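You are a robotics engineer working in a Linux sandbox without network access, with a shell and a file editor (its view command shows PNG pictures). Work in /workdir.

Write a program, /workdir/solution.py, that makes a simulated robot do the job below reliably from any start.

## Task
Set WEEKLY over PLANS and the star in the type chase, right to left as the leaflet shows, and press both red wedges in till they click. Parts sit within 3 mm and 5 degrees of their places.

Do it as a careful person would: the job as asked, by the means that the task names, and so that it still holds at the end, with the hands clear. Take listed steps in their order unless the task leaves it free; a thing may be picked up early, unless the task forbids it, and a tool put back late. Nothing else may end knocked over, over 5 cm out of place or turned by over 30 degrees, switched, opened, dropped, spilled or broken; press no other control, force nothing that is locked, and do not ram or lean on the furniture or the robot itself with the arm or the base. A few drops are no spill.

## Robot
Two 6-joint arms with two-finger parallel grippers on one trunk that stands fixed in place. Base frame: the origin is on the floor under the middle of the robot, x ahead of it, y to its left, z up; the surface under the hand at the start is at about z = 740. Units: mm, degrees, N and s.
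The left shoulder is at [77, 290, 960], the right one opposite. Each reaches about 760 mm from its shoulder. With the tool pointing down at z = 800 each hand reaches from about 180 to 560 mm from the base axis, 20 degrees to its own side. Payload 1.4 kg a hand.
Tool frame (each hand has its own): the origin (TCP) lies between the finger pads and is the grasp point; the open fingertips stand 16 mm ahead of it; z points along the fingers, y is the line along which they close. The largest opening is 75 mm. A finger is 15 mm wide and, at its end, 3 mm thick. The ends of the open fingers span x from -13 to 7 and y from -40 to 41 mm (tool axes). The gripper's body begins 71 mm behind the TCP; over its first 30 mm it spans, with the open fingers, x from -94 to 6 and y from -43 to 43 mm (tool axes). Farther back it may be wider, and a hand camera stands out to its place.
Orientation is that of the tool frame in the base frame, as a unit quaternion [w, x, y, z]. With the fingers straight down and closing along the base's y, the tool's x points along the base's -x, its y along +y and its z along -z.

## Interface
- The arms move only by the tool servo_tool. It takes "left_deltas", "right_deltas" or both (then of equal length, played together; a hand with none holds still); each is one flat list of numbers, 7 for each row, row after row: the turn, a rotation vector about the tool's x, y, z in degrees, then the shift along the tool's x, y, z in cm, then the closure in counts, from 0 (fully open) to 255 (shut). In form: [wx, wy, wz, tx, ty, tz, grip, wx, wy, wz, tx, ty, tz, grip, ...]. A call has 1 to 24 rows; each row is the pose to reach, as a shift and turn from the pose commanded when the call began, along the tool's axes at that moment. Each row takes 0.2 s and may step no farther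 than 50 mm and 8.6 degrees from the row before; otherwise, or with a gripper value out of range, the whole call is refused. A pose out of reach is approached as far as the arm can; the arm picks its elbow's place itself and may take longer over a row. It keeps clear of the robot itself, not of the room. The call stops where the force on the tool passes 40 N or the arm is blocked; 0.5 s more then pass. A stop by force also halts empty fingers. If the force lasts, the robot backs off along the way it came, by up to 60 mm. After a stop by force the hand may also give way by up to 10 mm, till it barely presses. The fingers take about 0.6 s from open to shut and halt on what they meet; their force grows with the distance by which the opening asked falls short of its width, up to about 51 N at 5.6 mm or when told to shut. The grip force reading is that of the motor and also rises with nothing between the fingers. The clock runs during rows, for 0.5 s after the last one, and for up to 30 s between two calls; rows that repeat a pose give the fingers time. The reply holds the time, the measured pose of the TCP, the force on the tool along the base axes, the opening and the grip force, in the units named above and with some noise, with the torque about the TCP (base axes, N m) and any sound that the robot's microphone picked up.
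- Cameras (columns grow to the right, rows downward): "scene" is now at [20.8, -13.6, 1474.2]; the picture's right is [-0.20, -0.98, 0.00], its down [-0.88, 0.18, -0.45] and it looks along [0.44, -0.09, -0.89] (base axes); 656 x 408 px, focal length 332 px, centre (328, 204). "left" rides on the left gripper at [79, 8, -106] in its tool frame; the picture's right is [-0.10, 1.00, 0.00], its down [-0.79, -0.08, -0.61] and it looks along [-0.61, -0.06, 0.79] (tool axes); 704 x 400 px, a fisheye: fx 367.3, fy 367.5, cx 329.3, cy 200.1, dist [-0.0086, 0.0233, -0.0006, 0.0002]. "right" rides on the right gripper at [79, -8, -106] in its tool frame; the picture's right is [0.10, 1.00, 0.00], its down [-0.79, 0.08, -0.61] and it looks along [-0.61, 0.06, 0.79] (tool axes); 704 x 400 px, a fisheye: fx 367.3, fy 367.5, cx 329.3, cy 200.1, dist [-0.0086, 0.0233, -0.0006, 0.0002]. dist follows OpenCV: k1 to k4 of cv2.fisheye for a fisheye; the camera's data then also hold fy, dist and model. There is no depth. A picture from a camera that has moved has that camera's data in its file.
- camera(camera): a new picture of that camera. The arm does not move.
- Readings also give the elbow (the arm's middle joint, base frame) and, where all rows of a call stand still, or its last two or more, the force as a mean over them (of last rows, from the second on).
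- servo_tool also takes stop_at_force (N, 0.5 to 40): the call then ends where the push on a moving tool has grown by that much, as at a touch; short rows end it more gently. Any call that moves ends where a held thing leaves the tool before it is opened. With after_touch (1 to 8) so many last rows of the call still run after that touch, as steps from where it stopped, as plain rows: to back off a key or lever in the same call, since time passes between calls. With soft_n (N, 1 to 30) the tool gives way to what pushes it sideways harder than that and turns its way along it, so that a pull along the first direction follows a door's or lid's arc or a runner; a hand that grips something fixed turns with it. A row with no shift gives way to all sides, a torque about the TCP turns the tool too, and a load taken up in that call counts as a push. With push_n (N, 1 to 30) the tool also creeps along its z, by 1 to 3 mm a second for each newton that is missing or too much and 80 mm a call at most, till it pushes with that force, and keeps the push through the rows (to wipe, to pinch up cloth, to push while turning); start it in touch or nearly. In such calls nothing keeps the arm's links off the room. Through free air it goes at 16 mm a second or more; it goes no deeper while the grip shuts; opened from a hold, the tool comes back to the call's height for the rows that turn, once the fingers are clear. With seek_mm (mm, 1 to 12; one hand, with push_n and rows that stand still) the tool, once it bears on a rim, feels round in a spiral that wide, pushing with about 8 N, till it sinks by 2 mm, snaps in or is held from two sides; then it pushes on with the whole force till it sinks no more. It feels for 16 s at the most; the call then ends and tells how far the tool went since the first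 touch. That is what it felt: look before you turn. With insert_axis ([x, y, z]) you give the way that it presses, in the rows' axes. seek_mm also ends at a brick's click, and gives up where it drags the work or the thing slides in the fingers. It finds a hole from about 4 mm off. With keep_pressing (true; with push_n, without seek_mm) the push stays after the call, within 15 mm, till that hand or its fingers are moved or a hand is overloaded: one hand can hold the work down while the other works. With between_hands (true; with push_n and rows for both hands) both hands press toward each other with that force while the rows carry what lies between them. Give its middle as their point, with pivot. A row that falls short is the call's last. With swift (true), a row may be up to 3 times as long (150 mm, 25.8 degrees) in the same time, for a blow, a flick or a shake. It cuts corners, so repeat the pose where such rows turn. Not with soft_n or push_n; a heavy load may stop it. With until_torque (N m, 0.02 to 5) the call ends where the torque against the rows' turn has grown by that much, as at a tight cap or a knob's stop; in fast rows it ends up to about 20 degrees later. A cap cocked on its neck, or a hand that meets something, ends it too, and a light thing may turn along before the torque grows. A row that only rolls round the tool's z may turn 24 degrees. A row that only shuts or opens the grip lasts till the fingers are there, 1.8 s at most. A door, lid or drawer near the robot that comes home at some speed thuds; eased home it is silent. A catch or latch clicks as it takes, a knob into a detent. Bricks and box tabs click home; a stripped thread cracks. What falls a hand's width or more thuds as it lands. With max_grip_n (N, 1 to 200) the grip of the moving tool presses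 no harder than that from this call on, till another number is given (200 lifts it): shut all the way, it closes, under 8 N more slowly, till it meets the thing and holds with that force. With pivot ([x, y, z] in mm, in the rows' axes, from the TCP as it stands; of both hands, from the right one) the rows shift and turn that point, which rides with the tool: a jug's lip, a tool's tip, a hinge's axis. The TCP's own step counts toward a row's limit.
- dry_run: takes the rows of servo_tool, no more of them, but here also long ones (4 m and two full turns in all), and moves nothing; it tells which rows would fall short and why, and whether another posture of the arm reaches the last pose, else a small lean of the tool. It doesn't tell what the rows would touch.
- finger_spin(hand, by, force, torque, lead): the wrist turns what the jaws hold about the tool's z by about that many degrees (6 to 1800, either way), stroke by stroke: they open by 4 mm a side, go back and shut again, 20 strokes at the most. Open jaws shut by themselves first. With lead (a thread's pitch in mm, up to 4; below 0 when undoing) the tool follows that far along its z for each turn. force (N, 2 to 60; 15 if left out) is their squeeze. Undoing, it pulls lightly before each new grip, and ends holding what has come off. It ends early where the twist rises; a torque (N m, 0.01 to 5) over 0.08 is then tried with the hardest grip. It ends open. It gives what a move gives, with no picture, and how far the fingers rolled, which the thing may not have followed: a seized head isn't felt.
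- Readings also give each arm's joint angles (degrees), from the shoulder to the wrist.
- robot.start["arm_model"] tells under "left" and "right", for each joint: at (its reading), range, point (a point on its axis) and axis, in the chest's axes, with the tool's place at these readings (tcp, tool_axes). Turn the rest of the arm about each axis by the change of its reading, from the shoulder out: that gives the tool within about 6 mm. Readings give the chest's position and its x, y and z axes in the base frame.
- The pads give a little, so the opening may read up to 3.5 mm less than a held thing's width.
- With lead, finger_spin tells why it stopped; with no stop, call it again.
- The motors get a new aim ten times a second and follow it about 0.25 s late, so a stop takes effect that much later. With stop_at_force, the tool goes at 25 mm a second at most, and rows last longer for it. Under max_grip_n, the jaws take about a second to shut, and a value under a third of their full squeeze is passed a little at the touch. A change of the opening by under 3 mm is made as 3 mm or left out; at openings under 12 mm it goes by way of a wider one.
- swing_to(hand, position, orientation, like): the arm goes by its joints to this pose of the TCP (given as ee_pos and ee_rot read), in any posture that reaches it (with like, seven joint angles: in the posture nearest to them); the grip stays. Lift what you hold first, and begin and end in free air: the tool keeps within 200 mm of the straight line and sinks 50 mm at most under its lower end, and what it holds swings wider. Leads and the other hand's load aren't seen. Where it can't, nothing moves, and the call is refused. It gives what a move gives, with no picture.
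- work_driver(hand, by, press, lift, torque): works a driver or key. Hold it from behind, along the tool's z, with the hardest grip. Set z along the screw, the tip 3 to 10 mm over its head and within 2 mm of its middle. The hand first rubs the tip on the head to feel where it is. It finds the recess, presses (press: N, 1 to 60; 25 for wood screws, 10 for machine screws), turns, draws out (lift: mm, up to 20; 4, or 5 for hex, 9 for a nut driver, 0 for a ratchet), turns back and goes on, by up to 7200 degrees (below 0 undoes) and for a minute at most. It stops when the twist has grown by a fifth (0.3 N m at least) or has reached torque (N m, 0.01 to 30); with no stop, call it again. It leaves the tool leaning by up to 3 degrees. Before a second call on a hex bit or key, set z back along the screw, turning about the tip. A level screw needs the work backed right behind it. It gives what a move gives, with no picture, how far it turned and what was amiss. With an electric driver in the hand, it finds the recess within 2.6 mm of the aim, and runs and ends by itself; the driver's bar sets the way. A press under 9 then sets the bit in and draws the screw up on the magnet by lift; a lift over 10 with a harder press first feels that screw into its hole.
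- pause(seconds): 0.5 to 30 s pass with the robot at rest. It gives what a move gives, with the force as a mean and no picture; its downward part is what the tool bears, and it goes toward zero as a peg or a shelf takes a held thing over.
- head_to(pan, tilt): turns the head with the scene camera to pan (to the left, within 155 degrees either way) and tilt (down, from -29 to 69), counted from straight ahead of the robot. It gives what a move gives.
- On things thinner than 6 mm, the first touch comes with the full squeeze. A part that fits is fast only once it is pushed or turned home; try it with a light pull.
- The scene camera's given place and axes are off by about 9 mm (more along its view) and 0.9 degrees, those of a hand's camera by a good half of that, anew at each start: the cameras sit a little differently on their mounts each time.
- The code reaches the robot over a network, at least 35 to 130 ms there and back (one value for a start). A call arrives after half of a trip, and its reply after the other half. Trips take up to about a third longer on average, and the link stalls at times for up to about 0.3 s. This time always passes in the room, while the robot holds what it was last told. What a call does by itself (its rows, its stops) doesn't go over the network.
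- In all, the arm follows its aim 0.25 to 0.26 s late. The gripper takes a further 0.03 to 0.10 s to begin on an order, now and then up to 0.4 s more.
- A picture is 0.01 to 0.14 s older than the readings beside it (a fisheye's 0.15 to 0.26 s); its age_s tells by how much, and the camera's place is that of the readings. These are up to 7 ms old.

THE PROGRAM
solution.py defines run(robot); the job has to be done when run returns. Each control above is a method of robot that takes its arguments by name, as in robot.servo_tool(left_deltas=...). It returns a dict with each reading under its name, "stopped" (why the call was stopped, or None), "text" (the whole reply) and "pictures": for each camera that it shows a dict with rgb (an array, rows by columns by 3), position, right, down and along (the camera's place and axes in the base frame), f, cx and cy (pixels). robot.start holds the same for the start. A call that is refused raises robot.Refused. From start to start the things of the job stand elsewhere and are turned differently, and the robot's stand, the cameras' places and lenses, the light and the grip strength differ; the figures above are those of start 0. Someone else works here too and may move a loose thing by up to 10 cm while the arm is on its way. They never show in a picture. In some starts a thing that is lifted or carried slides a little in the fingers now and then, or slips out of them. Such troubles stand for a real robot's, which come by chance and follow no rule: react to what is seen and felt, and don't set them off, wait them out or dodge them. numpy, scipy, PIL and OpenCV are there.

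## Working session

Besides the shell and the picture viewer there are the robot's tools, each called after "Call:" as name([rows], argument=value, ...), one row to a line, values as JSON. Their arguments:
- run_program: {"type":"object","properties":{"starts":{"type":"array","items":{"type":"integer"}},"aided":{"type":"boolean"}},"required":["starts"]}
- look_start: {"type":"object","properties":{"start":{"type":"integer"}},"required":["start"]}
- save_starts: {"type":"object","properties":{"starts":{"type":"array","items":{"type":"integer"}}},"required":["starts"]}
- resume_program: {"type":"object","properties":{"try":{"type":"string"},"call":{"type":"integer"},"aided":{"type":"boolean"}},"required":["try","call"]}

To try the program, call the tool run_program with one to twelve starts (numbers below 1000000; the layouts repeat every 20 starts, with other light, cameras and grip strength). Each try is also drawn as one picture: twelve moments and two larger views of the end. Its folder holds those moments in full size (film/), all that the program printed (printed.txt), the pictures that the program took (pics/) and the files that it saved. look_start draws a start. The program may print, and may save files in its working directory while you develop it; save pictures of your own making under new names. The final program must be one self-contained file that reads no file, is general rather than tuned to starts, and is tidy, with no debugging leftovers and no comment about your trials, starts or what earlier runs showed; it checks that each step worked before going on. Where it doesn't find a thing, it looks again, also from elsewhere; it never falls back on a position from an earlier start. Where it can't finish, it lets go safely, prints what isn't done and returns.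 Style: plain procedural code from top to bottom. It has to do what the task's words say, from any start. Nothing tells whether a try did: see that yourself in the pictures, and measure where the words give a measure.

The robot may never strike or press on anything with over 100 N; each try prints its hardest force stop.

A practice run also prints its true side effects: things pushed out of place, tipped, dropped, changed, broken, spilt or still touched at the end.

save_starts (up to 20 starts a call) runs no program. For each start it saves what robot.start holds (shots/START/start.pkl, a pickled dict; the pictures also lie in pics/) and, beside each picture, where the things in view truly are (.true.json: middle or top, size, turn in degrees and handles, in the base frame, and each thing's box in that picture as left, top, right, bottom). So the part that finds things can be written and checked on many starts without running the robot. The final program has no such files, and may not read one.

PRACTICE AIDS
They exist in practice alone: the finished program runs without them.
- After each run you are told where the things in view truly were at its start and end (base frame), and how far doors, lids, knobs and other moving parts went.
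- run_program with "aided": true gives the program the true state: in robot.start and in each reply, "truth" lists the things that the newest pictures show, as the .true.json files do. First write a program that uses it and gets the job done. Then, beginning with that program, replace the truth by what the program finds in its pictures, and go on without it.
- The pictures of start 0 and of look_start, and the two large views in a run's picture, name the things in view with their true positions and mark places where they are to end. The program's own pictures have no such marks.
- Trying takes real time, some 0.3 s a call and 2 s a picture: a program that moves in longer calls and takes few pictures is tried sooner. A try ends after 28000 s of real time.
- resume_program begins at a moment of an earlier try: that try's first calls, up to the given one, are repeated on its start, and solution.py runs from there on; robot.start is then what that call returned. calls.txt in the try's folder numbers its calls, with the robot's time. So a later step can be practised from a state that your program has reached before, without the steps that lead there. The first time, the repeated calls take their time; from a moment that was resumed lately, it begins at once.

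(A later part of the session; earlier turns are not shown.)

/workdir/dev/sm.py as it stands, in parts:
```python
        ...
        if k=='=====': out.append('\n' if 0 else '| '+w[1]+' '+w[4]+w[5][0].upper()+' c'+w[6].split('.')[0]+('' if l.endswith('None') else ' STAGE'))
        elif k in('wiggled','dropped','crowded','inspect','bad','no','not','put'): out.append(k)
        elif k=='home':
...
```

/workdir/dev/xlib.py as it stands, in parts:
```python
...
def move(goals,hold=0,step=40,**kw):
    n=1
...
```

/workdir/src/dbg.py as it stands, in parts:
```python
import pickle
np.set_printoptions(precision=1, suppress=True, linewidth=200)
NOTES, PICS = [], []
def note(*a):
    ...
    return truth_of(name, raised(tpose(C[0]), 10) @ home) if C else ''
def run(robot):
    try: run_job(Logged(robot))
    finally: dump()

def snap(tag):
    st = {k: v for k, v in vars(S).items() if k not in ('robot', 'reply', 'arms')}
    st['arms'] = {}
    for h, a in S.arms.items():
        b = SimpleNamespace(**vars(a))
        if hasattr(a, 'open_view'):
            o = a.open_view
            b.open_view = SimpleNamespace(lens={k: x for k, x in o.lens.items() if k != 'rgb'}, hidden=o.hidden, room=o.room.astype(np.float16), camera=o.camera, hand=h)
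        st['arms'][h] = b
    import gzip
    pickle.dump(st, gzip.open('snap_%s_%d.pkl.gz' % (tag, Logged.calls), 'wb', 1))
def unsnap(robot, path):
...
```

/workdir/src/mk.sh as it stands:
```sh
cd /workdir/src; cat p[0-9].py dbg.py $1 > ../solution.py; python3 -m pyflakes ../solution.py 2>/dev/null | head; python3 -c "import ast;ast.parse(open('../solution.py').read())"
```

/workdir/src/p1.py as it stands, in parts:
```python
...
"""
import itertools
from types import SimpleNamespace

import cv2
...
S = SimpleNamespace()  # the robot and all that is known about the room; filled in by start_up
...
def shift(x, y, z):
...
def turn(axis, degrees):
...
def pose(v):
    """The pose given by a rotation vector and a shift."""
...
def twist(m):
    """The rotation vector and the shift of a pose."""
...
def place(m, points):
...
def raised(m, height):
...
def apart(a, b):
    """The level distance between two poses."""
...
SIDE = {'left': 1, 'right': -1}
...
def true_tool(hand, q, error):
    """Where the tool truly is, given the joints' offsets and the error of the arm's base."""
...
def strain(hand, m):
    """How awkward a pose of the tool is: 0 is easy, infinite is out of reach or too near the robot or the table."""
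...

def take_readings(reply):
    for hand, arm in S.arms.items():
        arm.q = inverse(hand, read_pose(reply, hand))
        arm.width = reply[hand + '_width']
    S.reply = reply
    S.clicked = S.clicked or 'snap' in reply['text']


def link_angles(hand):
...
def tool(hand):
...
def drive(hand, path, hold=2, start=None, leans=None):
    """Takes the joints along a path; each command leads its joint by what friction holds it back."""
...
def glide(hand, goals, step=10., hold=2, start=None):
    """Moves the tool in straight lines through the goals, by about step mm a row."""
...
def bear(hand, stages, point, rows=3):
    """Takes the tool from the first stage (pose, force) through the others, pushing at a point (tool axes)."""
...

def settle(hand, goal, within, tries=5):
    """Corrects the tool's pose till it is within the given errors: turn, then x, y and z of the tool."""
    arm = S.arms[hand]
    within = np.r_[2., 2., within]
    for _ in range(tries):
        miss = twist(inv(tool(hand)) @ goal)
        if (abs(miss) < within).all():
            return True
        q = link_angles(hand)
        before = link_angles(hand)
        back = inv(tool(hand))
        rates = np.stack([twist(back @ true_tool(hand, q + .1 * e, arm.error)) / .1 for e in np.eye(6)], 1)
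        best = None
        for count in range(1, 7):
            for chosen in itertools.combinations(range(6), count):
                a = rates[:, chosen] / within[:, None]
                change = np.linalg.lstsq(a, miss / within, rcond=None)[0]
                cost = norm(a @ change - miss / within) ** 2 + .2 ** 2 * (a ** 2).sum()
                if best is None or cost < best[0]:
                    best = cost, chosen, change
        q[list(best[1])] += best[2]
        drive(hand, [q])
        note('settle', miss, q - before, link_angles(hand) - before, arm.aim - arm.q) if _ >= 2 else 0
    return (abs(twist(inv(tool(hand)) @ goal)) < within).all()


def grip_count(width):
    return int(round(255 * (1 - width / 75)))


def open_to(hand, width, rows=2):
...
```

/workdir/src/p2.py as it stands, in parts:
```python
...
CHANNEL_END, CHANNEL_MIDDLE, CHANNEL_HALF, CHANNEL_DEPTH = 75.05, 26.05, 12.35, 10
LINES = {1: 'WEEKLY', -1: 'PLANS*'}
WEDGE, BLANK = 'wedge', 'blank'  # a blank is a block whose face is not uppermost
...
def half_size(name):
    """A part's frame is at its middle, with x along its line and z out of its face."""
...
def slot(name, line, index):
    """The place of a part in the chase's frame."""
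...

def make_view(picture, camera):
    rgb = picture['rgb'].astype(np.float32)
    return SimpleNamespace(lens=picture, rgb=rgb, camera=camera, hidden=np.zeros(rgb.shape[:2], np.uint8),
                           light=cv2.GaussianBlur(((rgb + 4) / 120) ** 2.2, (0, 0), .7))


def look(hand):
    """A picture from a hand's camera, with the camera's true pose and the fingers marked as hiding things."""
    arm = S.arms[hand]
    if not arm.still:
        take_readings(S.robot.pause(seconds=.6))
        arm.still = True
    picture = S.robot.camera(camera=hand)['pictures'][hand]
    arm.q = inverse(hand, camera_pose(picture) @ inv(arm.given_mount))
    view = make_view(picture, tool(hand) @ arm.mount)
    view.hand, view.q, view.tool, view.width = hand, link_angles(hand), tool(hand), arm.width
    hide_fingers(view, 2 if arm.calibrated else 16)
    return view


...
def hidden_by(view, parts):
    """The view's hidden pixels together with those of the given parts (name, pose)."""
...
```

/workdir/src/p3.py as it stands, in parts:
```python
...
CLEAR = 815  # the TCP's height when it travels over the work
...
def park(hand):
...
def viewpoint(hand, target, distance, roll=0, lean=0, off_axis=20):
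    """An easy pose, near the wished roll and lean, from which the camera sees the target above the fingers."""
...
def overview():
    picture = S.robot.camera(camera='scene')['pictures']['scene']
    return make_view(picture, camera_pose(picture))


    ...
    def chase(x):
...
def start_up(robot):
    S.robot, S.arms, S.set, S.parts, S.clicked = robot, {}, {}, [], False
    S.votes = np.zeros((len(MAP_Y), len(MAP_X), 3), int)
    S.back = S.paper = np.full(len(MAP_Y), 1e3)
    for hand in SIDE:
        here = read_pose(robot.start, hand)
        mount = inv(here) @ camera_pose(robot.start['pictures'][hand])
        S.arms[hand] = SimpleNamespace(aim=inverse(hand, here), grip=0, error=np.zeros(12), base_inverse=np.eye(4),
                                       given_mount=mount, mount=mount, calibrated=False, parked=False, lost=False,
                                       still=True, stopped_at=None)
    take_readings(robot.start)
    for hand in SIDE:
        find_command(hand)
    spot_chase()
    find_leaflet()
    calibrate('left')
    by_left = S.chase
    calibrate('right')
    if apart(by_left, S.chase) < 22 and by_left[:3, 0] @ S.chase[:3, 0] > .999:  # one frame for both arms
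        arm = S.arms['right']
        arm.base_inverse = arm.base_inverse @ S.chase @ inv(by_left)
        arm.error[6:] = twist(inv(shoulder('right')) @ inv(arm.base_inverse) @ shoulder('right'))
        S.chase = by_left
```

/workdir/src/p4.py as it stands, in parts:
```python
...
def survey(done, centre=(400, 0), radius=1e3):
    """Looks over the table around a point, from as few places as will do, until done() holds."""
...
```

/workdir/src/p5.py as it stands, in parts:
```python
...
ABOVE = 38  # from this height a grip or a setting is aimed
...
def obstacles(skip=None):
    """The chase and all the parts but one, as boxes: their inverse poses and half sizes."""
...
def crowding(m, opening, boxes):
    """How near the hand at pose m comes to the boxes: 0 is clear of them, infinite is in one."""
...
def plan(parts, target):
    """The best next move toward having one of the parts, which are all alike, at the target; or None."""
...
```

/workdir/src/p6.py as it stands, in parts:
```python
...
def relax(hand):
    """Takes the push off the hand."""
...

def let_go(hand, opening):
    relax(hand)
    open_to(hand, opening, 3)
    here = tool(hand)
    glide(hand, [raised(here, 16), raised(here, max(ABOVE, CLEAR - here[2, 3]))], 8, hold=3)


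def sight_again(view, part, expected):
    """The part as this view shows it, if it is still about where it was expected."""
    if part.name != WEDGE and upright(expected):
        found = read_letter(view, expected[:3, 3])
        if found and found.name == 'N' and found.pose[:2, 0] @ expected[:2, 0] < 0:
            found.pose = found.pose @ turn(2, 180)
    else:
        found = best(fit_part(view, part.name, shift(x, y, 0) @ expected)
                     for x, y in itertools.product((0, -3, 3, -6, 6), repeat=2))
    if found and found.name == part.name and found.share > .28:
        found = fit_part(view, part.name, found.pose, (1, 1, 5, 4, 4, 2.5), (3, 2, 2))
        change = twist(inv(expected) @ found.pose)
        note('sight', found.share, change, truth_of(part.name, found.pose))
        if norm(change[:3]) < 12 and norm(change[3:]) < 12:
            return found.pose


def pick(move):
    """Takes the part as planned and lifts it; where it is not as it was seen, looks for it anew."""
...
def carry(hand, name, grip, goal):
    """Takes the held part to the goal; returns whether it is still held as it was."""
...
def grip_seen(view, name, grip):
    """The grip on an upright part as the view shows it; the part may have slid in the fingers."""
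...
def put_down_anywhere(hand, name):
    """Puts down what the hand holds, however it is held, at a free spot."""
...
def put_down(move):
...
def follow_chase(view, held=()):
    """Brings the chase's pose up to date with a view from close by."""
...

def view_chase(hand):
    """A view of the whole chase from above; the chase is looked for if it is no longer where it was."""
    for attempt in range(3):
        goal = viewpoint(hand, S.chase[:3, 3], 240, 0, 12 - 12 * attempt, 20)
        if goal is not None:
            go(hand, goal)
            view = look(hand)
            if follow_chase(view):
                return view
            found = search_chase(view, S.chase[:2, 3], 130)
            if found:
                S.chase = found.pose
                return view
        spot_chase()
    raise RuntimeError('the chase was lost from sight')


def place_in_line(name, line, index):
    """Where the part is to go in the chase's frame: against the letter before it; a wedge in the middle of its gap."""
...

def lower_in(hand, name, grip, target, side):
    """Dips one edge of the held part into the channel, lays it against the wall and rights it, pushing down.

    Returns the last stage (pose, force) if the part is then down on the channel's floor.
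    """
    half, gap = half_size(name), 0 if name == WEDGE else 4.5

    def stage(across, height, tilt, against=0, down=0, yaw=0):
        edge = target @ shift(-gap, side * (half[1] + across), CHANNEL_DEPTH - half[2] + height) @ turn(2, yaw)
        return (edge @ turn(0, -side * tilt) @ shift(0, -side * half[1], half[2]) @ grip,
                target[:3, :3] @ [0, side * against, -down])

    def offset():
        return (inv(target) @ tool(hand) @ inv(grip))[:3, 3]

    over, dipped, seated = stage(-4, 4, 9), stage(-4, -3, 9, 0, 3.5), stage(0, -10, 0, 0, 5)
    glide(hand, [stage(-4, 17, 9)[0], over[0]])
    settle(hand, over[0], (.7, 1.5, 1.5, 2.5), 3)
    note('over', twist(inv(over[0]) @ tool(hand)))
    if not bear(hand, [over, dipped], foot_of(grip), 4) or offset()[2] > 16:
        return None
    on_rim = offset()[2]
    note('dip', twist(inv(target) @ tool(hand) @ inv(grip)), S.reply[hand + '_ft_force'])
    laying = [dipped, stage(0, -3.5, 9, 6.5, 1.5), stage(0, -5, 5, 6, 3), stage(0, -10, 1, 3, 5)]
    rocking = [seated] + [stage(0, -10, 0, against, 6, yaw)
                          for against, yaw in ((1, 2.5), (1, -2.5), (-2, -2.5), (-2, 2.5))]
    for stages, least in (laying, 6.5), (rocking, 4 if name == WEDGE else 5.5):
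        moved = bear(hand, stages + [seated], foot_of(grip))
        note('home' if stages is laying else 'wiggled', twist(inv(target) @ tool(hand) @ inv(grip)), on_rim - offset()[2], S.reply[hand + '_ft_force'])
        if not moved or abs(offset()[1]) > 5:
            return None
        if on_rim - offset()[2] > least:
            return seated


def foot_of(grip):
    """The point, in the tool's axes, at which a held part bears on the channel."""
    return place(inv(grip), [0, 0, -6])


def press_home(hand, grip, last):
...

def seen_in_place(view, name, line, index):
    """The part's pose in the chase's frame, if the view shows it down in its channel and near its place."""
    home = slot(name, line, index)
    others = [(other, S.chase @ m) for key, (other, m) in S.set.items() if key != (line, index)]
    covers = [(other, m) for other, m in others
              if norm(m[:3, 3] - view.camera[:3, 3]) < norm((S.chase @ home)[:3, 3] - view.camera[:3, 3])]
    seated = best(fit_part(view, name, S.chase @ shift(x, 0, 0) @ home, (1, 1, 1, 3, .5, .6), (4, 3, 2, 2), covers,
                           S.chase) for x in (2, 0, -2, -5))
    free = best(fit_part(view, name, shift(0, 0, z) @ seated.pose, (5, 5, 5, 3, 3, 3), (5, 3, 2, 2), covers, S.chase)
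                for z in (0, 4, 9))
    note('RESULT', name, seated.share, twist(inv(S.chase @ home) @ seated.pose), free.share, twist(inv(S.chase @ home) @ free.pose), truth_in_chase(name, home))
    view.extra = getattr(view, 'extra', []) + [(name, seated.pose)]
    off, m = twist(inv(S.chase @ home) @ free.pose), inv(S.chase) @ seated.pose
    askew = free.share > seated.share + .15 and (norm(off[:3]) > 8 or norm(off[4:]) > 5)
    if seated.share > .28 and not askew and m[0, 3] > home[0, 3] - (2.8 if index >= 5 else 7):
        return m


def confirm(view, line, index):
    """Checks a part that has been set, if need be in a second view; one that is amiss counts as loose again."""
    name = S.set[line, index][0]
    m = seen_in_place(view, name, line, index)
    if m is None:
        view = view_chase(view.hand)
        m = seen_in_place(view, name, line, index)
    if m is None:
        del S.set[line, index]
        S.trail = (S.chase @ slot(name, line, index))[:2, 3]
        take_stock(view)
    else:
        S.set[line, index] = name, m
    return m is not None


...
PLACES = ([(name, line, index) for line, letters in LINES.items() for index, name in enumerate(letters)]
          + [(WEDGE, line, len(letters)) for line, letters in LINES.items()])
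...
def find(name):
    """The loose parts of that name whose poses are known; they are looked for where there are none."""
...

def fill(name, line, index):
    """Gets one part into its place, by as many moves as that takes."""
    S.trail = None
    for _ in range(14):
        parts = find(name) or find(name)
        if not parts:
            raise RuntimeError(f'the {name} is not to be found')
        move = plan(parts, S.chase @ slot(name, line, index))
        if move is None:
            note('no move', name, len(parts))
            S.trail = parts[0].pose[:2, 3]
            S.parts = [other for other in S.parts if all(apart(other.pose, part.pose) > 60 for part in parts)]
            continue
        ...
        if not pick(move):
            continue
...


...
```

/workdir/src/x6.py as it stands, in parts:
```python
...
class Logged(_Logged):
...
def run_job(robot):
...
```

View /workdir/v/a.png

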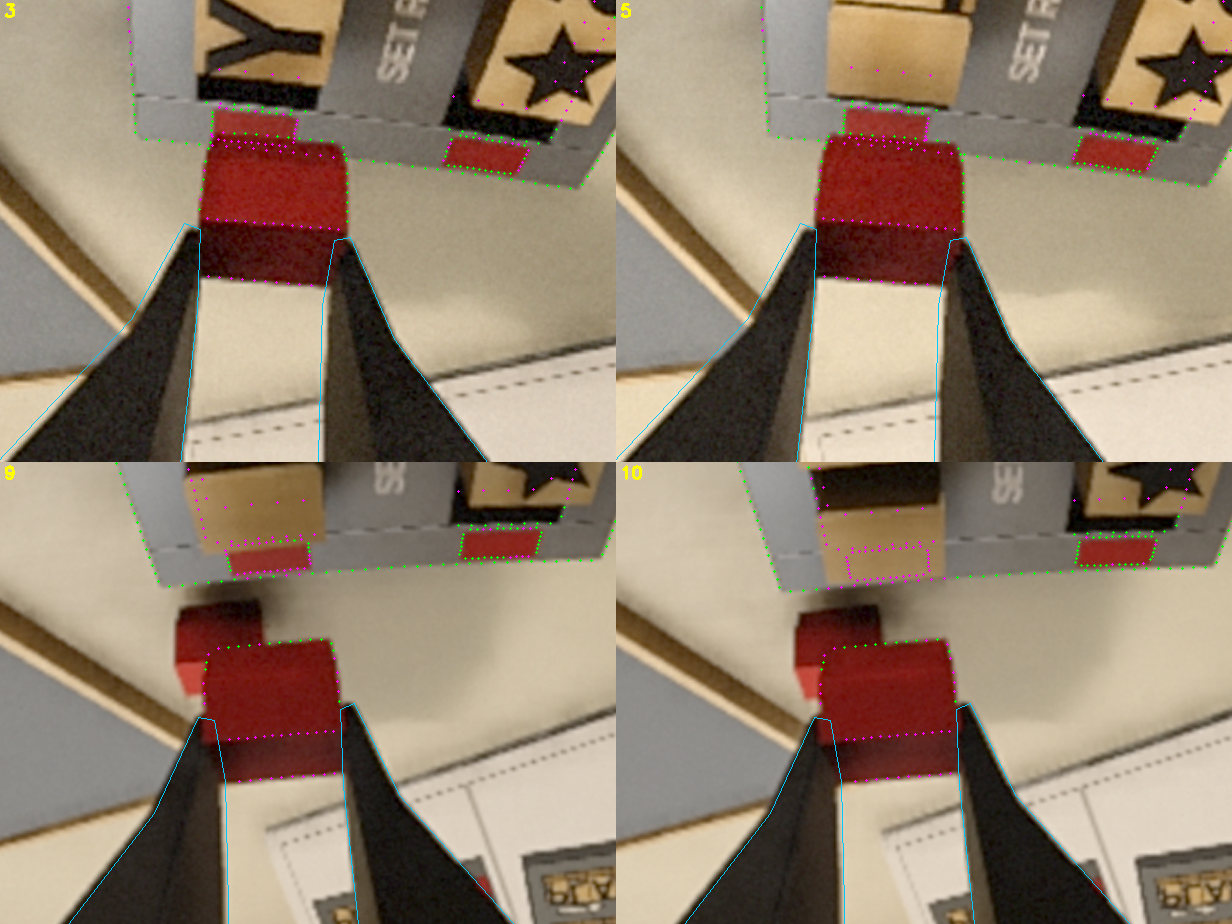

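```bash
cd /workdir; cat > dev/ins.py <<'E'
import sys,re
def nums(s): return [float(x) for x in re.findall(r'-?\d+\.\d*',s)]
for d in sys.argv[1:]:
    out=[]
    for l in open(d+'/notes.txt'):
        w=l.split()
        if len(w)<4: continue
        k=w[3]; r=l.split(k,1)[1] if k!='=====' else ''
        if k=='=====': out.append('|'+w[4][:2]+w[5][0])
        elif k=='dip': v=nums(r); out.append('d%.0f'%v[5])
        elif k in('home','wiggled'): v=nums(r); out.append('%s%.0f'%(k[0],v[5])+('(y%.0f)'%v[4] if abs(v[4])>3 else ''))
        elif k=='over':
            v=nums(r)
            if max(map(abs,v[3:6]))>2.6: out.append('over%s'%v[3:6])
        elif k=='RESULT':
            if 'T[' in r and out and out[-1][0] in 'hw':
                out.append('T%s'%nums(r.split('T[')[1])[:4])
    print(d,' '.join(out).replace(', ',','))
E
python3 dev/ins.py runs/015_start{10,18,26,28}; grep -A16 "#493 " runs/015_start18/notes.txt | cut -c1-170 | head -16
```

```text
runs/015_start10 |Wl d2 h-2 w-2 d5 h-2 T[-0.0,-0.3,-0.9,0.5] |El d9 h1 T[-0.0,-0.7,-0.9,0.5] |Er d12 h3 T[-0.0,-2.2,-1.4,0.5] |Kr d9 h0 T[-0.0,0.3,-0.2,0.5] |Lr d9 h0 T[-1.0,-0.9,-0.6,0.5] |Yl |Yl d2 h-2 w-2 d6 h-2 T[-0.0,-0.8,0.5,0.5] |Pl d3 h-0 w-0 d8 h0 T[-0.0,0.3,-0.2,0.5] |Lr d9 h0 T[-1.0,-0.6,-0.5,0.5] |Ar d8 h-1 T[-0.0,-0.6,-0.2,0.5] |Nl d8 h-0 T[-180.0,-0.9,0.6,0.5] |Sr d8 h-1 T[-1.0,-0.8,0.1,0.5] |*l d7 h-1 T[-0.0,-0.3,0.3,0.5] |wel d8 h6(y16) d4 h-3 |wel |wel d8 h2 T[-0.0,-0.3,-0.9,0.5]
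runs/015_start18 |Wl |Wr d4 h0 w0 d7 h-1 T[0.0,0.1,0.6,0.5] |Er d9 h1 T[0.0,-0.1,-0.8,0.5] |El |El |El |Er d4 h1 w1 d9 h1 T[0.0,0.5,0.4,0.5] |Kr d10 h1 T[0.0,-0.1,-0.1,0.5] |Lr d4 h0 w1 d9 h1 T[0.0,0.6,-0.2,0.5] |Yl |Yr d3 h-1 w-0 over[3.1,-8.0,-6.4] d2 h-1 w0 |Yr d8 h-0 T[0.0,-1.2,-0.7,0.5] |Pl d10 h1 T[1.0,-0.6,0.1,0.5] |Lr d8 h0 T[1.0,-1.0,-0.4,0.5] |Ar d9 h0 T[0.0,-1.3,-0.7,0.5] |Nr d10 h8(y18) d7 h-1 T[0.0,-1.5,0.2,0.5] |Sr d1 h-1 w-2 d2 h-2 w-2 d2 h-1 w-2 |Sr d2 h-1 w-1 d2 h-2 w-2 d2 h-1 w-1 |Sr d3 h-0 w-1 over[1.5,-1.1,3.4] d3 h-1 w-1 d2 h-1 w-1 |Sr d2 h-1 w-0 d7 h-1 T[0.0,-0.9,-0.0,0.5] |*r d3 h-1 w-1 d2 h-2 w-2 d2 h-2 w-2 |*r d2 h-1 w-1 d2 h-2 w-2 d1 h-2 w-1 |*r d7 h-1 T[0.0,-0.8,-0.0,0.5] |wel |wer d7 h-0 |wer d4 h2 w2 d12 h10(y4) w10(y4) d3 h2 w1 |wer d8 h1 T[1.0,-0.2,1.0,0.5]
runs/015_start26 |Wl |Wl d8 h-1 T[-0.0,-0.6,0.9,0.5] |El d10 h1 T[-0.0,-0.5,0.7,0.5] |Er |Er d11 h2 T[-0.0,-1.1,-0.1,0.5] |Kr d10 h1 T[-0.0,-0.3,0.1,0.5] |Lr |Lr d10 h1 T[-0.0,-0.5,0.2,0.5] |Yl |Yl d8 h0 T[-0.0,-0.8,0.4,0.5] |Pl d10 h2 T[-0.0,-1.4,0.8,0.5] |Lr |Ll d12 h3 T[-0.0,-2.6,0.9,0.5] |Ar |Al d11 h2 T[-0.0,-1.3,0.9,0.5] |Nl d9 h1 T[-0.0,-1.7,0.7,0.5] |Sr d2 h-1 w-1 d8 h-0 T[-0.0,-0.7,-0.1,0.5] |*l d9 h-0 T[-0.0,-0.4,0.4,0.5] |wel d6 h-1 |wel d8 h0 T[-0.0,-0.8,-0.1,0.5]
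runs/015_start28 |Wl d7 h-0 T[-0.0,-0.1,0.1,0.5] |Er d9 h0 T[-0.0,-0.3,-0.4,0.5] |El |Er d9 h1 T[-0.0,0.1,0.1,0.5] |Kr over[4.3,-7.5,-8.2] d9 h1 T[-0.0,0.8,0.1,0.5] |Lr d10 h1 T[-0.0,0.7,0.0,0.5] |Yr d3 h-0 w-0 d8 h-0 T[-0.0,-1.1,0.3,0.5] |Pl |Pl over[-1.2,-0.1,-2.8] d11 h2 T[-0.0,-1.4,-0.5,0.5] |Lr d4 h2 w2 d9 h2 T[-0.0,-1.4,-0.8,0.5] |Ar d10 h1 T[-0.0,-1.0,-0.9,0.5] |Nl d9 h0 T[-0.0,-1.0,-0.9,0.5] |Sr |Sr d7 h-1 T[-0.0,-0.4,-0.1,0.5] |*l d9 h-0 T[-0.0,-0.3,-0.3,0.5] |wer d5 h-1 w-1 |wel over[-5.1,1.4,0.3] d6 h-2 T[-0.0,-0.0,0.3,0.5]
1054.1 #493 p89 chase 0.60 153.84 [ 0.   0.  -0.  -1.1 -0.1  0. ] [0.2 0.  0.1]
1054.1 #493 p89 RESULT N 0.56 [-0.2  0.4 -0.1 -0.5 -0.   0.4] 0.59 [ 0.2  0.6 -0.4  0.1  0.1  1. ] T[[ 0.  -1.5  0.2  0.5] tilt 0]
1054.1 #493 p89 ===== S right 2.40 [   0.1    0.5  -96.6  412.8 -333.8  758.4] lean 12.36 None
1062.3 #496 p90 sight 0.67 [ 0.1  0.9 -0.8 -0.4  1.1 -0.7] T[[ 1.5 -1.2 -2.1  0.3] tilt 0]
1066.3 #498 p90 down [-0.  -0.1  0.1  0.2 -0.1  1. ]
1068.0 #499 p90 grip 23.20 [ 0.  -0.2 -0.3  0.1 -0.3  1.2]
1077.4 #503 p91 inhand 0.53 [-0.1  0.2 -0.   0.3  0.3 -0.4] 0.53 [-0.1  0.2 -0.   0.3  0.3 -0.4] T[[-0.   4.3  0.6  0.1] tilt 1]
1077.4 #503 p91 chase 0.62 87.89 [-0.   0.   0.1  2.2 -1.  -0.8] [0.3 0.1 0.2]
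1080.2 #504 p91 over [-0.1 -0.3 -0.  -0.7  0.6 -0.2]
1082.2 #505 p91 dip [-8.5 -0.3  0.1 -2.8  0.9  1.1] [1.3, 1.6, 4.5]
1085.8 #506 p91 home [-0.2 -0.2  0.2 -2.   0.1 -1.3] 2.34 [-5.5, -2.8, 5.1]
1090.0 #507 p91 wiggled [ 0.  -0.2  0.2 -3.6  0.  -1.5] 2.52 [-4.8, -2.4, 5.0]
1095.2 #511 p92 inhand 0.58 [-0.1 -0.  -0.  -0.  -0.  -0. ] 0.58 [-0.1 -0.  -0.  -0.  -0.  -0. ] T[[-0.4  3.9  0.2  0.6] tilt 2]
1095.2 #511 p92 chase 0.52 73.84 [ 0.  -0.1 -0.   0.4  0.1  0. ] [0.4 0.1 0.2]
1100.7 #514 p92 over [-0.2  0.3  0.1  0.3 -0.1 -1.9]
1102.7 #515 p92 dip [-8.6 -0.7 -0.1 -2.9  0.9  2. ] [0.0, -0.2, 3.2]
```

```bash
cd /workdir; python3 - <<'E'
s=open('src/p1.py').read()
s=s.replace("""    S.reply = reply
    S.clicked = S.clicked or 'snap' in reply['text']
""","""    S.reply = reply
    listen(reply)
""")
s=s.replace("""def take_readings(reply):""","""def listen(reply):
    \"\"\"Keeps count of the wedges that are locked: one snaps as it takes and pops as it comes free.\"\"\"
    for sound in re.findall(r'\\b(snap|pop)\\b', reply['text']):
        S.locked = max(0, S.locked + (1 if sound == 'snap' else -1))


def take_readings(reply):""")
s=s.replace("import itertools\n","import itertools\nimport re\n")
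a=s.index("def settle("); b=s.index("def grip_count")
s=s[:a]+'''def settle(hand, goal, within, tries=5):
    """Corrects the tool's pose till it is within the given errors: turn, then x, y and z of the tool."""
    arm, within, urge = S.arms[hand], np.r_[2., 2., within], np.zeros(6)
    for _ in range(tries):
        q, back = link_angles(hand), inv(tool(hand))
        miss = twist(back @ goal) / within
        if (abs(miss) < 1).all():
            return
        rates = np.stack([twist(back @ true_tool(hand, q + .1 * e, arm.error)) / .1 / within for e in np.eye(6)], 1)
        options = []
        for chosen in list(itertools.product((0, 1), repeat=6))[1:]:  # each joint that moves brings its own scatter
            change = np.linalg.lstsq(rates * chosen, miss, rcond=None)[0]
            options.append((norm(rates @ change - miss) ** 2 + (.2 * norm(rates * chosen)) ** 2, change))
        change = min(options, key=lambda option: option[0])[1]
        urge = np.where(urge * change > 1e-6, urge, 0)
        drive(hand, [q + change], leans=[urge])
        note('settle', miss * within, change, link_angles(hand) - q, arm.aim - arm.q) if _ >= 2 else 0
        urge = np.where((link_angles(hand) - q) * change < .3 * change ** 2, np.clip(urge + change / 2, -.6, .6), 0)


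'''+s[b:]
open('src/p1.py','w').write(s)

s=open('src/p2.py').read()
s=s.replace("""    picture = S.robot.camera(camera=hand)['pictures'][hand]
""","""    picture = photograph(hand)
""")
s=s.replace("""def make_view(picture, camera):""","""def photograph(camera):
    reply = S.robot.camera(camera=camera)
    listen(reply)
    return reply['pictures'][camera]


def make_view(picture, camera):""")
open('src/p2.py','w').write(s)

s=open('src/p3.py').read()
s=s.replace("S.robot.camera(camera='scene')['pictures']['scene']","photograph('scene')")
s=s.replace("S.robot, S.arms, S.set, S.parts, S.clicked = robot, {}, {}, [], False","S.robot, S.arms, S.set, S.parts, S.locked = robot, {}, {}, [], 0")
open('src/p3.py','w').write(s)

s=open('src/p6.py').read()
a=s.index("def let_go("); b=s.index("def sight_again")
s=s[:a]+'''def withdraw(hand):
    here = tool(hand)
    glide(hand, [raised(here, 16), raised(here, max(ABOVE, CLEAR - here[2, 3]))], 8, hold=3)


def let_go(hand, opening):
    relax(hand)
    open_to(hand, opening, 3)
    withdraw(hand)


'''+s[b:]
a=s.index("def lower_in("); b=s.index("def seen_in_place")
s=s[:a]+'''def lower_in(hand, name, grip, target, side):
    """Dips one edge of the held part into the channel, lays it against the wall and rights it, pushing down.

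    Returns the last stage (pose, force) if the part is then down on the channel's floor.
    """
    half = half_size(name)

    def stage(across, height, tilt, against=0, down=0, yaw=0, gap=-.5 if name == WEDGE else 7):
        edge = target @ shift(-gap, side * (half[1] + across), CHANNEL_DEPTH - half[2] + height) @ turn(2, yaw)
        return (edge @ turn(0, -side * tilt) @ shift(0, -side * half[1], half[2]) @ grip,
                target[:3, :3] @ [0, side * against, -down])

    def offset():
        return (inv(target) @ tool(hand) @ inv(grip))[:3, 3]

    above, beside = (stage(-4, height, 9, gap=7)[0] for height in (19, 5))  # well clear of the letter before it
    over, dipped, seated = stage(-4, 4, 9), stage(-4, -3, 9, 0, 3.5), stage(0, -10, 0, 0, 5)
    glide(hand, [above])
    settle(hand, above, (2, 2.5, 2.5, 2.5), 2)
    if not glide(hand, [beside], 5) or tool(hand)[2, 3] > beside[2, 3] + 5:
        note('blocked', twist(inv(beside) @ tool(hand)))
        return None
    if name == WEDGE:
        glide(hand, [over[0]], 3)
    settle(hand, over[0], (.7, 1.8, 1.5, 2.5), 3)
    note('over', twist(inv(over[0]) @ tool(hand)))
    if not bear(hand, [over, dipped], foot_of(grip), 4) or offset()[2] > 16:
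        return None
    on_rim = offset()[2]
    note('dip', twist(inv(target) @ tool(hand) @ inv(grip)), S.reply[hand + '_ft_force'])
    laying = [dipped, stage(0, -3.5, 9, 6.5, 2.2), stage(0, -5, 5, 6, 3), stage(0, -10, 1, 3, 5)]
    rocking = [seated] + [stage(0, -10, 0, against, 6, yaw)
                          for against, yaw in ((1, 2.5), (1, -2.5), (-2, -2.5), (-2, 2.5))]
    for stages, depth in (laying, 2.5), (rocking, 4.5):
        moved = bear(hand, stages + [seated], foot_of(grip))
        note('home' if stages is laying else 'wiggled', twist(inv(target) @ tool(hand) @ inv(grip)), on_rim - offset()[2], S.reply[hand + '_ft_force'])
        if not moved or abs(offset()[1]) > 5:
            return None
        if offset()[2] < max(depth, on_rim - 6.5):
            return seated


def foot_of(grip):
    """The point, in the tool's axes, at which a held part bears on the channel."""
    return place(inv(grip), [0, 0, -6])


def press_home(hand, grip, last):
    """Presses the held wedge down, harder and harder, till it clicks, and lets go of it without pulling."""
    locked, down = S.locked, -S.chase[:3, 2]
    for _ in range(3):
        for force in 12, 17, 22, 27, 32, 36:
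            stage = last[0], down * force
            moved, last = bear(hand, [last, stage], foot_of(grip)), stage
            note('press', force, twist(inv(last[0]) @ tool(hand)), S.reply[hand + '_ft_force'])
            if S.locked > locked or not moved:
                break
        if S.locked <= locked:
            return False
        stage = last[0], down * 7
        _, last = bear(hand, [last, stage], foot_of(grip)), stage
        open_to(hand, 40, 3)
        note('opened', twist(inv(last[0]) @ tool(hand)), S.reply[hand + '_ft_force'])
        if S.locked > locked:
            withdraw(hand)
            return True
        open_to(hand, 0, 3)
    return False


def set_in(move, line, index):
    """Sets the held part in its place; returns whether it was let go there."""
    hand, name, grip, side = move.hand, move.part.name, move.grip, None
    for attempt in range(3):
        if attempt and index and not confirm(view_chase(hand, [(name, inv(grip))]), line, index - 1):
            break
        if not carry(hand, name, grip, raised(S.chase @ shift(-4, 0, 0) @ place_in_line(name, line, index), ABOVE)):
            return False
        view = look(hand)
        grip = grip_seen(view, name, grip)
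        view.extra = [(name, view.tool @ inv(grip))]
        if not follow_chase(view, [(name, view.tool @ inv(grip))]):
            view_chase(hand)
            continue
        target = S.chase @ place_in_line(name, line, index)
        if strain(hand, target @ grip) + crowding(target @ grip, 24, obstacles()) == np.inf:
            note('bad grip', twist(grip))
            break
        side = min((line, -line), key=lambda s: strain(hand, target @ turn(0, -s * 9) @ grip) + 3 * (s == side))
        last = lower_in(hand, name, grip, target, side)
        S.trail = target[:2, 3]
        if last and name != WEDGE:
            home = S.chase @ slot(name, line, index) @ grip
            bear(hand, [last] + [(home, S.chase[:3, :3] @ [push, 0, -1.5]) for push in (3, 6)], foot_of(grip))
            note('slide', twist(inv(home @ inv(grip)) @ tool(hand) @ inv(grip)), S.reply[hand + '_ft_force'])
            let_go(hand, 40)
            return True
        if last and press_home(hand, grip, last):
            return True
        relax(hand)
        withdraw(hand)
    put_down_anywhere(hand, name)
    return False


'''+s[b:]
open('src/p6.py','w').write(s)
E
grep -n "clicked" src/p*.py; grep -rh "heard" runs/015_*/notes.txt runs/014_*/notes.txt | sed 's/.*!!//' | sort | uniq -c
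```

```text
      1  servo_tool None ['heard: pop']
     12  servo_tool None ['heard: snap']
```

```bash
cd /workdir; python3 - <<'E'
s=open('src/p6.py').read()
s=s.replace('''def view_chase(hand):
    """A view of the whole chase from above; the chase is looked for if it is no longer where it was."""''','''def view_chase(hand, name=None, grip=None):
    """A view of the whole chase, past what the hand holds; the chase is looked for if it is not where it was."""''')
s=s.replace("""            view = look(hand)
            if follow_chase(view):
                return view
""","""            view = look(hand)
            if name:
                view.hidden = hidden_by(view, [(name, view.tool @ inv(grip))])
            if follow_chase(view):
                return view
""")
s=s.replace("view_chase(hand, [(name, inv(grip))])","view_chase(hand, name, grip)")
s=s.replace("""            view_chase(hand)
            continue""","""            view_chase(hand, name, grip)
            continue""")
s=s.replace('''def confirm(view, line, index):
    """Checks a part that has been set, if need be in a second view; one that is amiss counts as loose again."""
    name = S.set[line, index][0]
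    m = seen_in_place(view, name, line, index)
    if m is None:
        view = view_chase(view.hand)
''','''def confirm(view, line, index, *held):
    """Checks a part that has been set, if need be in a second view; one that is amiss counts as loose again."""
    name = S.set[line, index][0]
    m = seen_in_place(view, name, line, index)
    if m is None:
        view = view_chase(view.hand, *held, roll=45)
''')
s=s.replace("confirm(view_chase(hand, name, grip), line, index - 1)","confirm(view_chase(hand, name, grip), line, index - 1, name, grip)")
s=s.replace("def view_chase(hand, name=None, grip=None):","def view_chase(hand, name=None, grip=None, roll=0):")
s=s.replace("viewpoint(hand, S.chase[:3, 3], 240, 0, 12 - 12 * attempt, 20)","viewpoint(hand, S.chase[:3, 3], 240, roll, 12 - 12 * attempt, 20)")
a=s.index("def fill(")
s=s[:a]+'''def advance(name, line, index):
    """Makes one move toward having a part in its place."""
    parts = find(name) or find(name)
    if not parts:
        raise RuntimeError(f'the {name} is not to be found')
    move = plan(parts, S.chase @ slot(name, line, index))
    if move is None:
        note('no move', name, len(parts))
        S.trail = parts[0].pose[:2, 3]
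        S.parts = [other for other in S.parts if all(apart(other.pose, part.pose) > 60 for part in parts)]
        return
    note('=====', name, move.hand, move.cost, twist(move.pose), 'lean', np.degrees(np.arccos(-(move.pose @ move.grip)[2, 2])), None if move.rest is None else twist(move.let_go))
    if not pick(move):
        return
    if move.rest is not None:
        put_down(move)
    elif set_in(move, line, index):
        S.set[line, index] = name, slot(name, line, index)
        if name != WEDGE:
            view = look(move.hand)
            confirm(view if follow_chase(view) else view_chase(move.hand), line, index)


def open_places():
    return [(name, line, index) for name, line, index in PLACES if (line, index) not in S.set]


def hand_at_work():
    return min(SIDE, key=lambda hand: S.arms[hand].parked)


def set_all():
    """Fills the places in their order; before a line is locked, its letters are checked once more."""
    moves, last = [], None
    while open_places():
        name, line, index = current = open_places()[0]
        if current != last:
            snap(name.replace('*', 'star') + str(line * 10 + line * index))
            S.trail, last = None, current
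            if name == WEDGE:
                view = view_chase(hand_at_work())
                for i in range(index):
                    confirm(view, line, i)
                continue
        moves.append(current)
        if moves.count(current) > 18:
            raise RuntimeError(f'the {name} of {LINES[line]} could not be set')
        advance(name, line, index)


def doubtful_places():
    """The places in which neither of two views shows the right part."""
    places = PLACES
    for roll in 0, 45:
        if places:
            view = view_chase(hand_at_work(), roll=roll)
            places = [(name, line, index) for name, line, index in places
                      if seen_in_place(view, name, line, index) is None]
    return places


def clear_hands():
    """Puts down whatever a hand still holds and takes both hands away."""
    for hand, arm in S.arms.items():
        try:
            if arm.grip == grip_count(0) and arm.width > 5:
                put_down_anywhere(hand, BLANK)
            park(hand)
        except (RuntimeError, S.robot.Refused) as error:
            print(f'The {hand} hand could not be cleared: {error}.')


def run(robot):
    try:
        start_up(robot)
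        survey(all_found)
        set_all()
        amiss = doubtful_places()
    except Exception as error:
        note('GAVE UP', traceback.format_exc())
        print(f'Stopped: {error}.')
        amiss = open_places()
    clear_hands()
    for name, line, _ in amiss:
        print(f'Not done: the {name} of {LINES[line]} is not seen in its place.')
    if S.locked < len(LINES):
        print(f'Not done: {S.locked} of the {len(LINES)} wedges are locked.')
    elif not amiss:
        print('Both lines are set and locked.')
'''
s=s.replace("m[0, 3] > home[0, 3] - (2.8 if index >= 5 else 7)","m[0, 3] > home[0, 3] - (4 if name == WEDGE else 2.8 if index == 5 else 7)")
open('src/p6.py','w').write(s)
s=open('src/dbg.py').read()
s=s.replace("""def run(robot):
    try: run_job(Logged(robot))""","""_run = run
def run(robot):
    try: _run(Logged(robot))""").replace("import pickle\n","import pickle, traceback\n",1)
s+='''def resume(pattern):
    import glob
    global start_up, all_found
    def start_up(robot):
        unsnap(robot, glob.glob('/workdir/runs/' + pattern + '*')[0]); vars(S).setdefault('locked', sum(n == WEDGE for n, _ in S.set.values()))
    all_found = lambda: True
'''
s=s.replace("    st['arms'] = {}","    st['arms'] = {}\n    if not SNAPS: return").replace("NOTES, PICS = [], []","NOTES, PICS, SNAPS = [], [], True")
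open('src/dbg.py','w').write(s)
open('src/x6.py','w').write("\nresume('015_start28/snap_wedge16_')\n")
E
sh src/mk.sh x6.py; sed -i "s/elif k in('wiggled','dropped'/elif k in('blocked','GAVE','wiggled','dropped'/" dev/sm.py; sed -i "s/        elif k=='dip':/        elif k in('blocked','GAVE','dropped'): out.append(k)\n        elif k=='dip':/" dev/ins.py
```

```text
(no output)
```

Call:
resume_program(try="015_start28", call=406, aided=true)

```text
start 28: the program ran to its end; ended at 931 s after 71 calls; force stops 0; side effects: none; picture: runs/018_start28/film.png
truly, at the start (base frame, mm): type chase middle [472.0, -39.0, 750.0], turned 147.0 degrees; letter w type block middle [430.0, 204.0, 758.0], turned -156.0 degrees; letter e type block middle [490.0, -420.0, 758.0], turned -95.0 degrees; letter e type block middle [491.0, 164.0, 758.0], turned -67.0 degrees; letter k type block middle [547.0, -314.0, 758.0], turned 165.0 degrees; letter l type block middle [435.0, -190.0, 758.0], turned -98.0 degrees; letter y type block middle [345.0, 161.0, 758.0], turned -91.0 degrees; letter p type block middle [500.0, 315.0, 758.0], turned 36.0 degrees; letter l type block middle [389.0, -212.0, 758.0], turned -65.0 degrees; letter a type block middle [459.0, -362.0, 758.0], turned -128.0 degrees; letter n type block middle [505.0, 240.0, 758.0], turned -114.0 degrees; letter s type block middle [589.0, -304.0, 758.0], turned -13.0 degrees; star type block middle [578.0, 147.0, 758.0], turned -142.0 degrees; locking wedge middle [424.0, 292.0, 756.0], turned -2.0 degrees; locking wedge middle [417.0, 127.0, 756.0], turned -117.0 degrees; letter t type block middle [382.0, 310.0, 758.0], turned -93.0 degrees
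truly, at the end (base frame, mm): type chase middle [471.0, -40.0, 750.0], turned 147.0 degrees; letter w type block middle [406.0, -28.0, 762.0], turned 147.0 degrees; letter e type block middle [427.0, -41.0, 762.0], turned 147.0 degrees; letter e type block middle [443.0, -52.0, 762.0], turned 147.0 degrees; letter k type block middle [460.0, -64.0, 762.0], turned 147.0 degrees; letter l type block middle [477.0, -75.0, 762.0], turned 147.0 degrees; letter y type block middle [494.0, -86.0, 762.0], turned 147.0 degrees; letter p type block middle [431.0, 18.0, 762.0], turned 147.0 degrees; letter l type block middle [447.0, 7.0, 762.0], turned 147.0 degrees; letter a type block middle [464.0, -4.0, 762.0], turned 147.0 degrees; letter n type block middle [484.0, -17.0, 762.0], turned 147.0 degrees; letter s type block middle [502.0, -29.0, 762.0], turned 147.0 degrees; star type block middle [521.0, -41.0, 762.0], turned 146.0 degrees; locking wedge middle [540.0, -54.0, 761.0], turned -33.0 degrees; locking wedge middle [512.0, -97.0, 761.0], turned 147.0 degrees; letter r type block middle [393.0, -374.0, 758.0], turned -94.0 degrees
Both lines are set and locked.
```

```bash
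cd /workdir; grep -v -E "RESULT|inspect" runs/018_start28/notes.txt | cut -c1-170 | head -50
```

```text
 798.8 #408 p1 chase 0.58 155.85 [-0.   0.   0.   0.3 -0.2  0.2] [0.3 0.1 0.2]
 801.8 #410 p2 ===== wedge right 3.50 [  -0.2    0.1 -116.   418.2  126.2  756.3] lean 23.87 None
 817.6 #416 p3 sight 0.62 [ 0.1 -0.3  0.4  1.1  0.2  0.1] T[[-1.4 -1.3 -1.6 -0.5] tilt 0]
 825.8 #422 p3 down [-0.   0.  -0.2 -0.5  0.9 -0.1]
 827.2 #423 p3 grip 23.00 [-0.   0.  -0.2 -0.2  0.9 -0. ]
 834.3 #427 p4 inhand 0.45 [-0.  -0.  -0.  -0.8 -0.6 -0. ] 0.45 [-0.  -0.  -0.  -0.8 -0.6 -0. ] T[[-0.6  2.8  0.7 -0.6] tilt 1]
 834.3 #427 p4 chase 0.65 88.48 [-0.1  0.2  0.1  0.5  0.6  0.8] [0.2 0.2 0.2]
 840.4 #431 p4 over [ 0.4  0.4 -0.2  0.  -0.6  2.2]
 842.1 #432 p4 dip [-8.4 -0.2  0.1  0.9 -0.5  6.4] [-0.1, -0.3, 4.7]
 845.5 #433 p4 home [ 0.2 -0.2 -0.2 -0.7  0.7 -1. ] 7.43 [-2.8, -3.0, 4.6]
 847.1 #434 p4 press 12 [ 0.3  0.5 -0.   1.  -0.6  2.5] [1.6, -0.6, 10.7]
 848.6 #435 p4 press 17 [ 0.5  0.8 -0.1  3.  -0.7  3.6] [1.7, -0.9, 15.4]
 848.6 #436 p4 !! servo_tool None ['heard: snap']
 850.2 #436 p4 press 22 [ 0.5  1.  -0.1  4.7 -1.1  5.2] [-0.5, -0.6, 20.4]
 853.1 #438 p4 opened [ 0.7  0.4 -0.1  1.6 -1.9  3.5] [0.3, -0.5, 9.0]
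 859.5 #441 p5 chase 0.79 224.54 [-0.3 -0.1 -0.2 -1.2 -1.   0.1] [0.1 0.1 0.2]
 877.0 #448 p7 ===== wedge left 4.19 [  -0.8   -0.2 -179.5  423.9  291.3  755.6] lean 29.52 None
 883.8 #451 p8 sight 0.54 [ 0.1 -0.1 -1.4 -0.7  0.7 -0.4] T[[178.9   0.6  -1.3   0.8] tilt 0]
 890.7 #456 p8 settle [-0.1 -0.9 -0.1 -1.7  0.8 -0.4] [ 0.  -0.  -0.  -0.4  0.3  0. ] [-0.   0.   0.  -0.   0.4  0. ] [ 0.1 -0.  -0.1 -1.   0.6 -0.2]
 890.7 #456 p8 down [-0.3  0.9  0.1  1.9  0.2  0.5]
 892.0 #457 p8 grip 23.00 [-0.3  0.9  0.   1.8  0.4  0.5]
 898.2 #460 p9 inhand 0.39 [-0.  -0.   0.   0.1  0.  -0. ] 0.57 [ 0.  -0.1  0.  -2.   0.4 -1.5] T[[179.2   3.    1.1  -2.1] tilt 1]
 898.2 #460 p9 chase 0.62 71.54 [0.2 0.2 0.1 0.7 2.  0.5] [0.4 0.3 0.3]
 906.8 #466 p9 over [-0.1  0.2 -0.1 -1.   0.1  1.2]
 908.5 #467 p9 dip [ 8.9 -0.  -0.  -0.5  2.3  5.9] [1.8, -0.3, 4.8]
 911.9 #468 p9 home [ 0.2  0.1  0.3 -1.4 -0.5 -1.7] 7.67 [-2.5, 2.5, 5.3]
 913.5 #469 p9 press 12 [ 0.1  0.2 -0.2  2.  -0.7  3.7] [3.2, -1.0, 12.3]
 913.5 #470 p9 !! servo_tool None ['heard: snap']
 915.0 #470 p9 press 17 [ 0.2  0.6 -0.1  4.7 -0.9  5.8] [4.6, -1.9, 15.6]
 918.0 #472 p9 opened [ 0.1  0.1 -0.2  2.7  0.5  3.8] [1.9, -1.4, 7.2]
 923.3 #475 p10 chase 0.59 100.34 [ 0.3 -0.2 -0.  -0.5 -1.  -1.4] [0.4 0.1 0.2]
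```

```bash
cd /workdir; sh src/mk.sh
```

```text
(no output)
```

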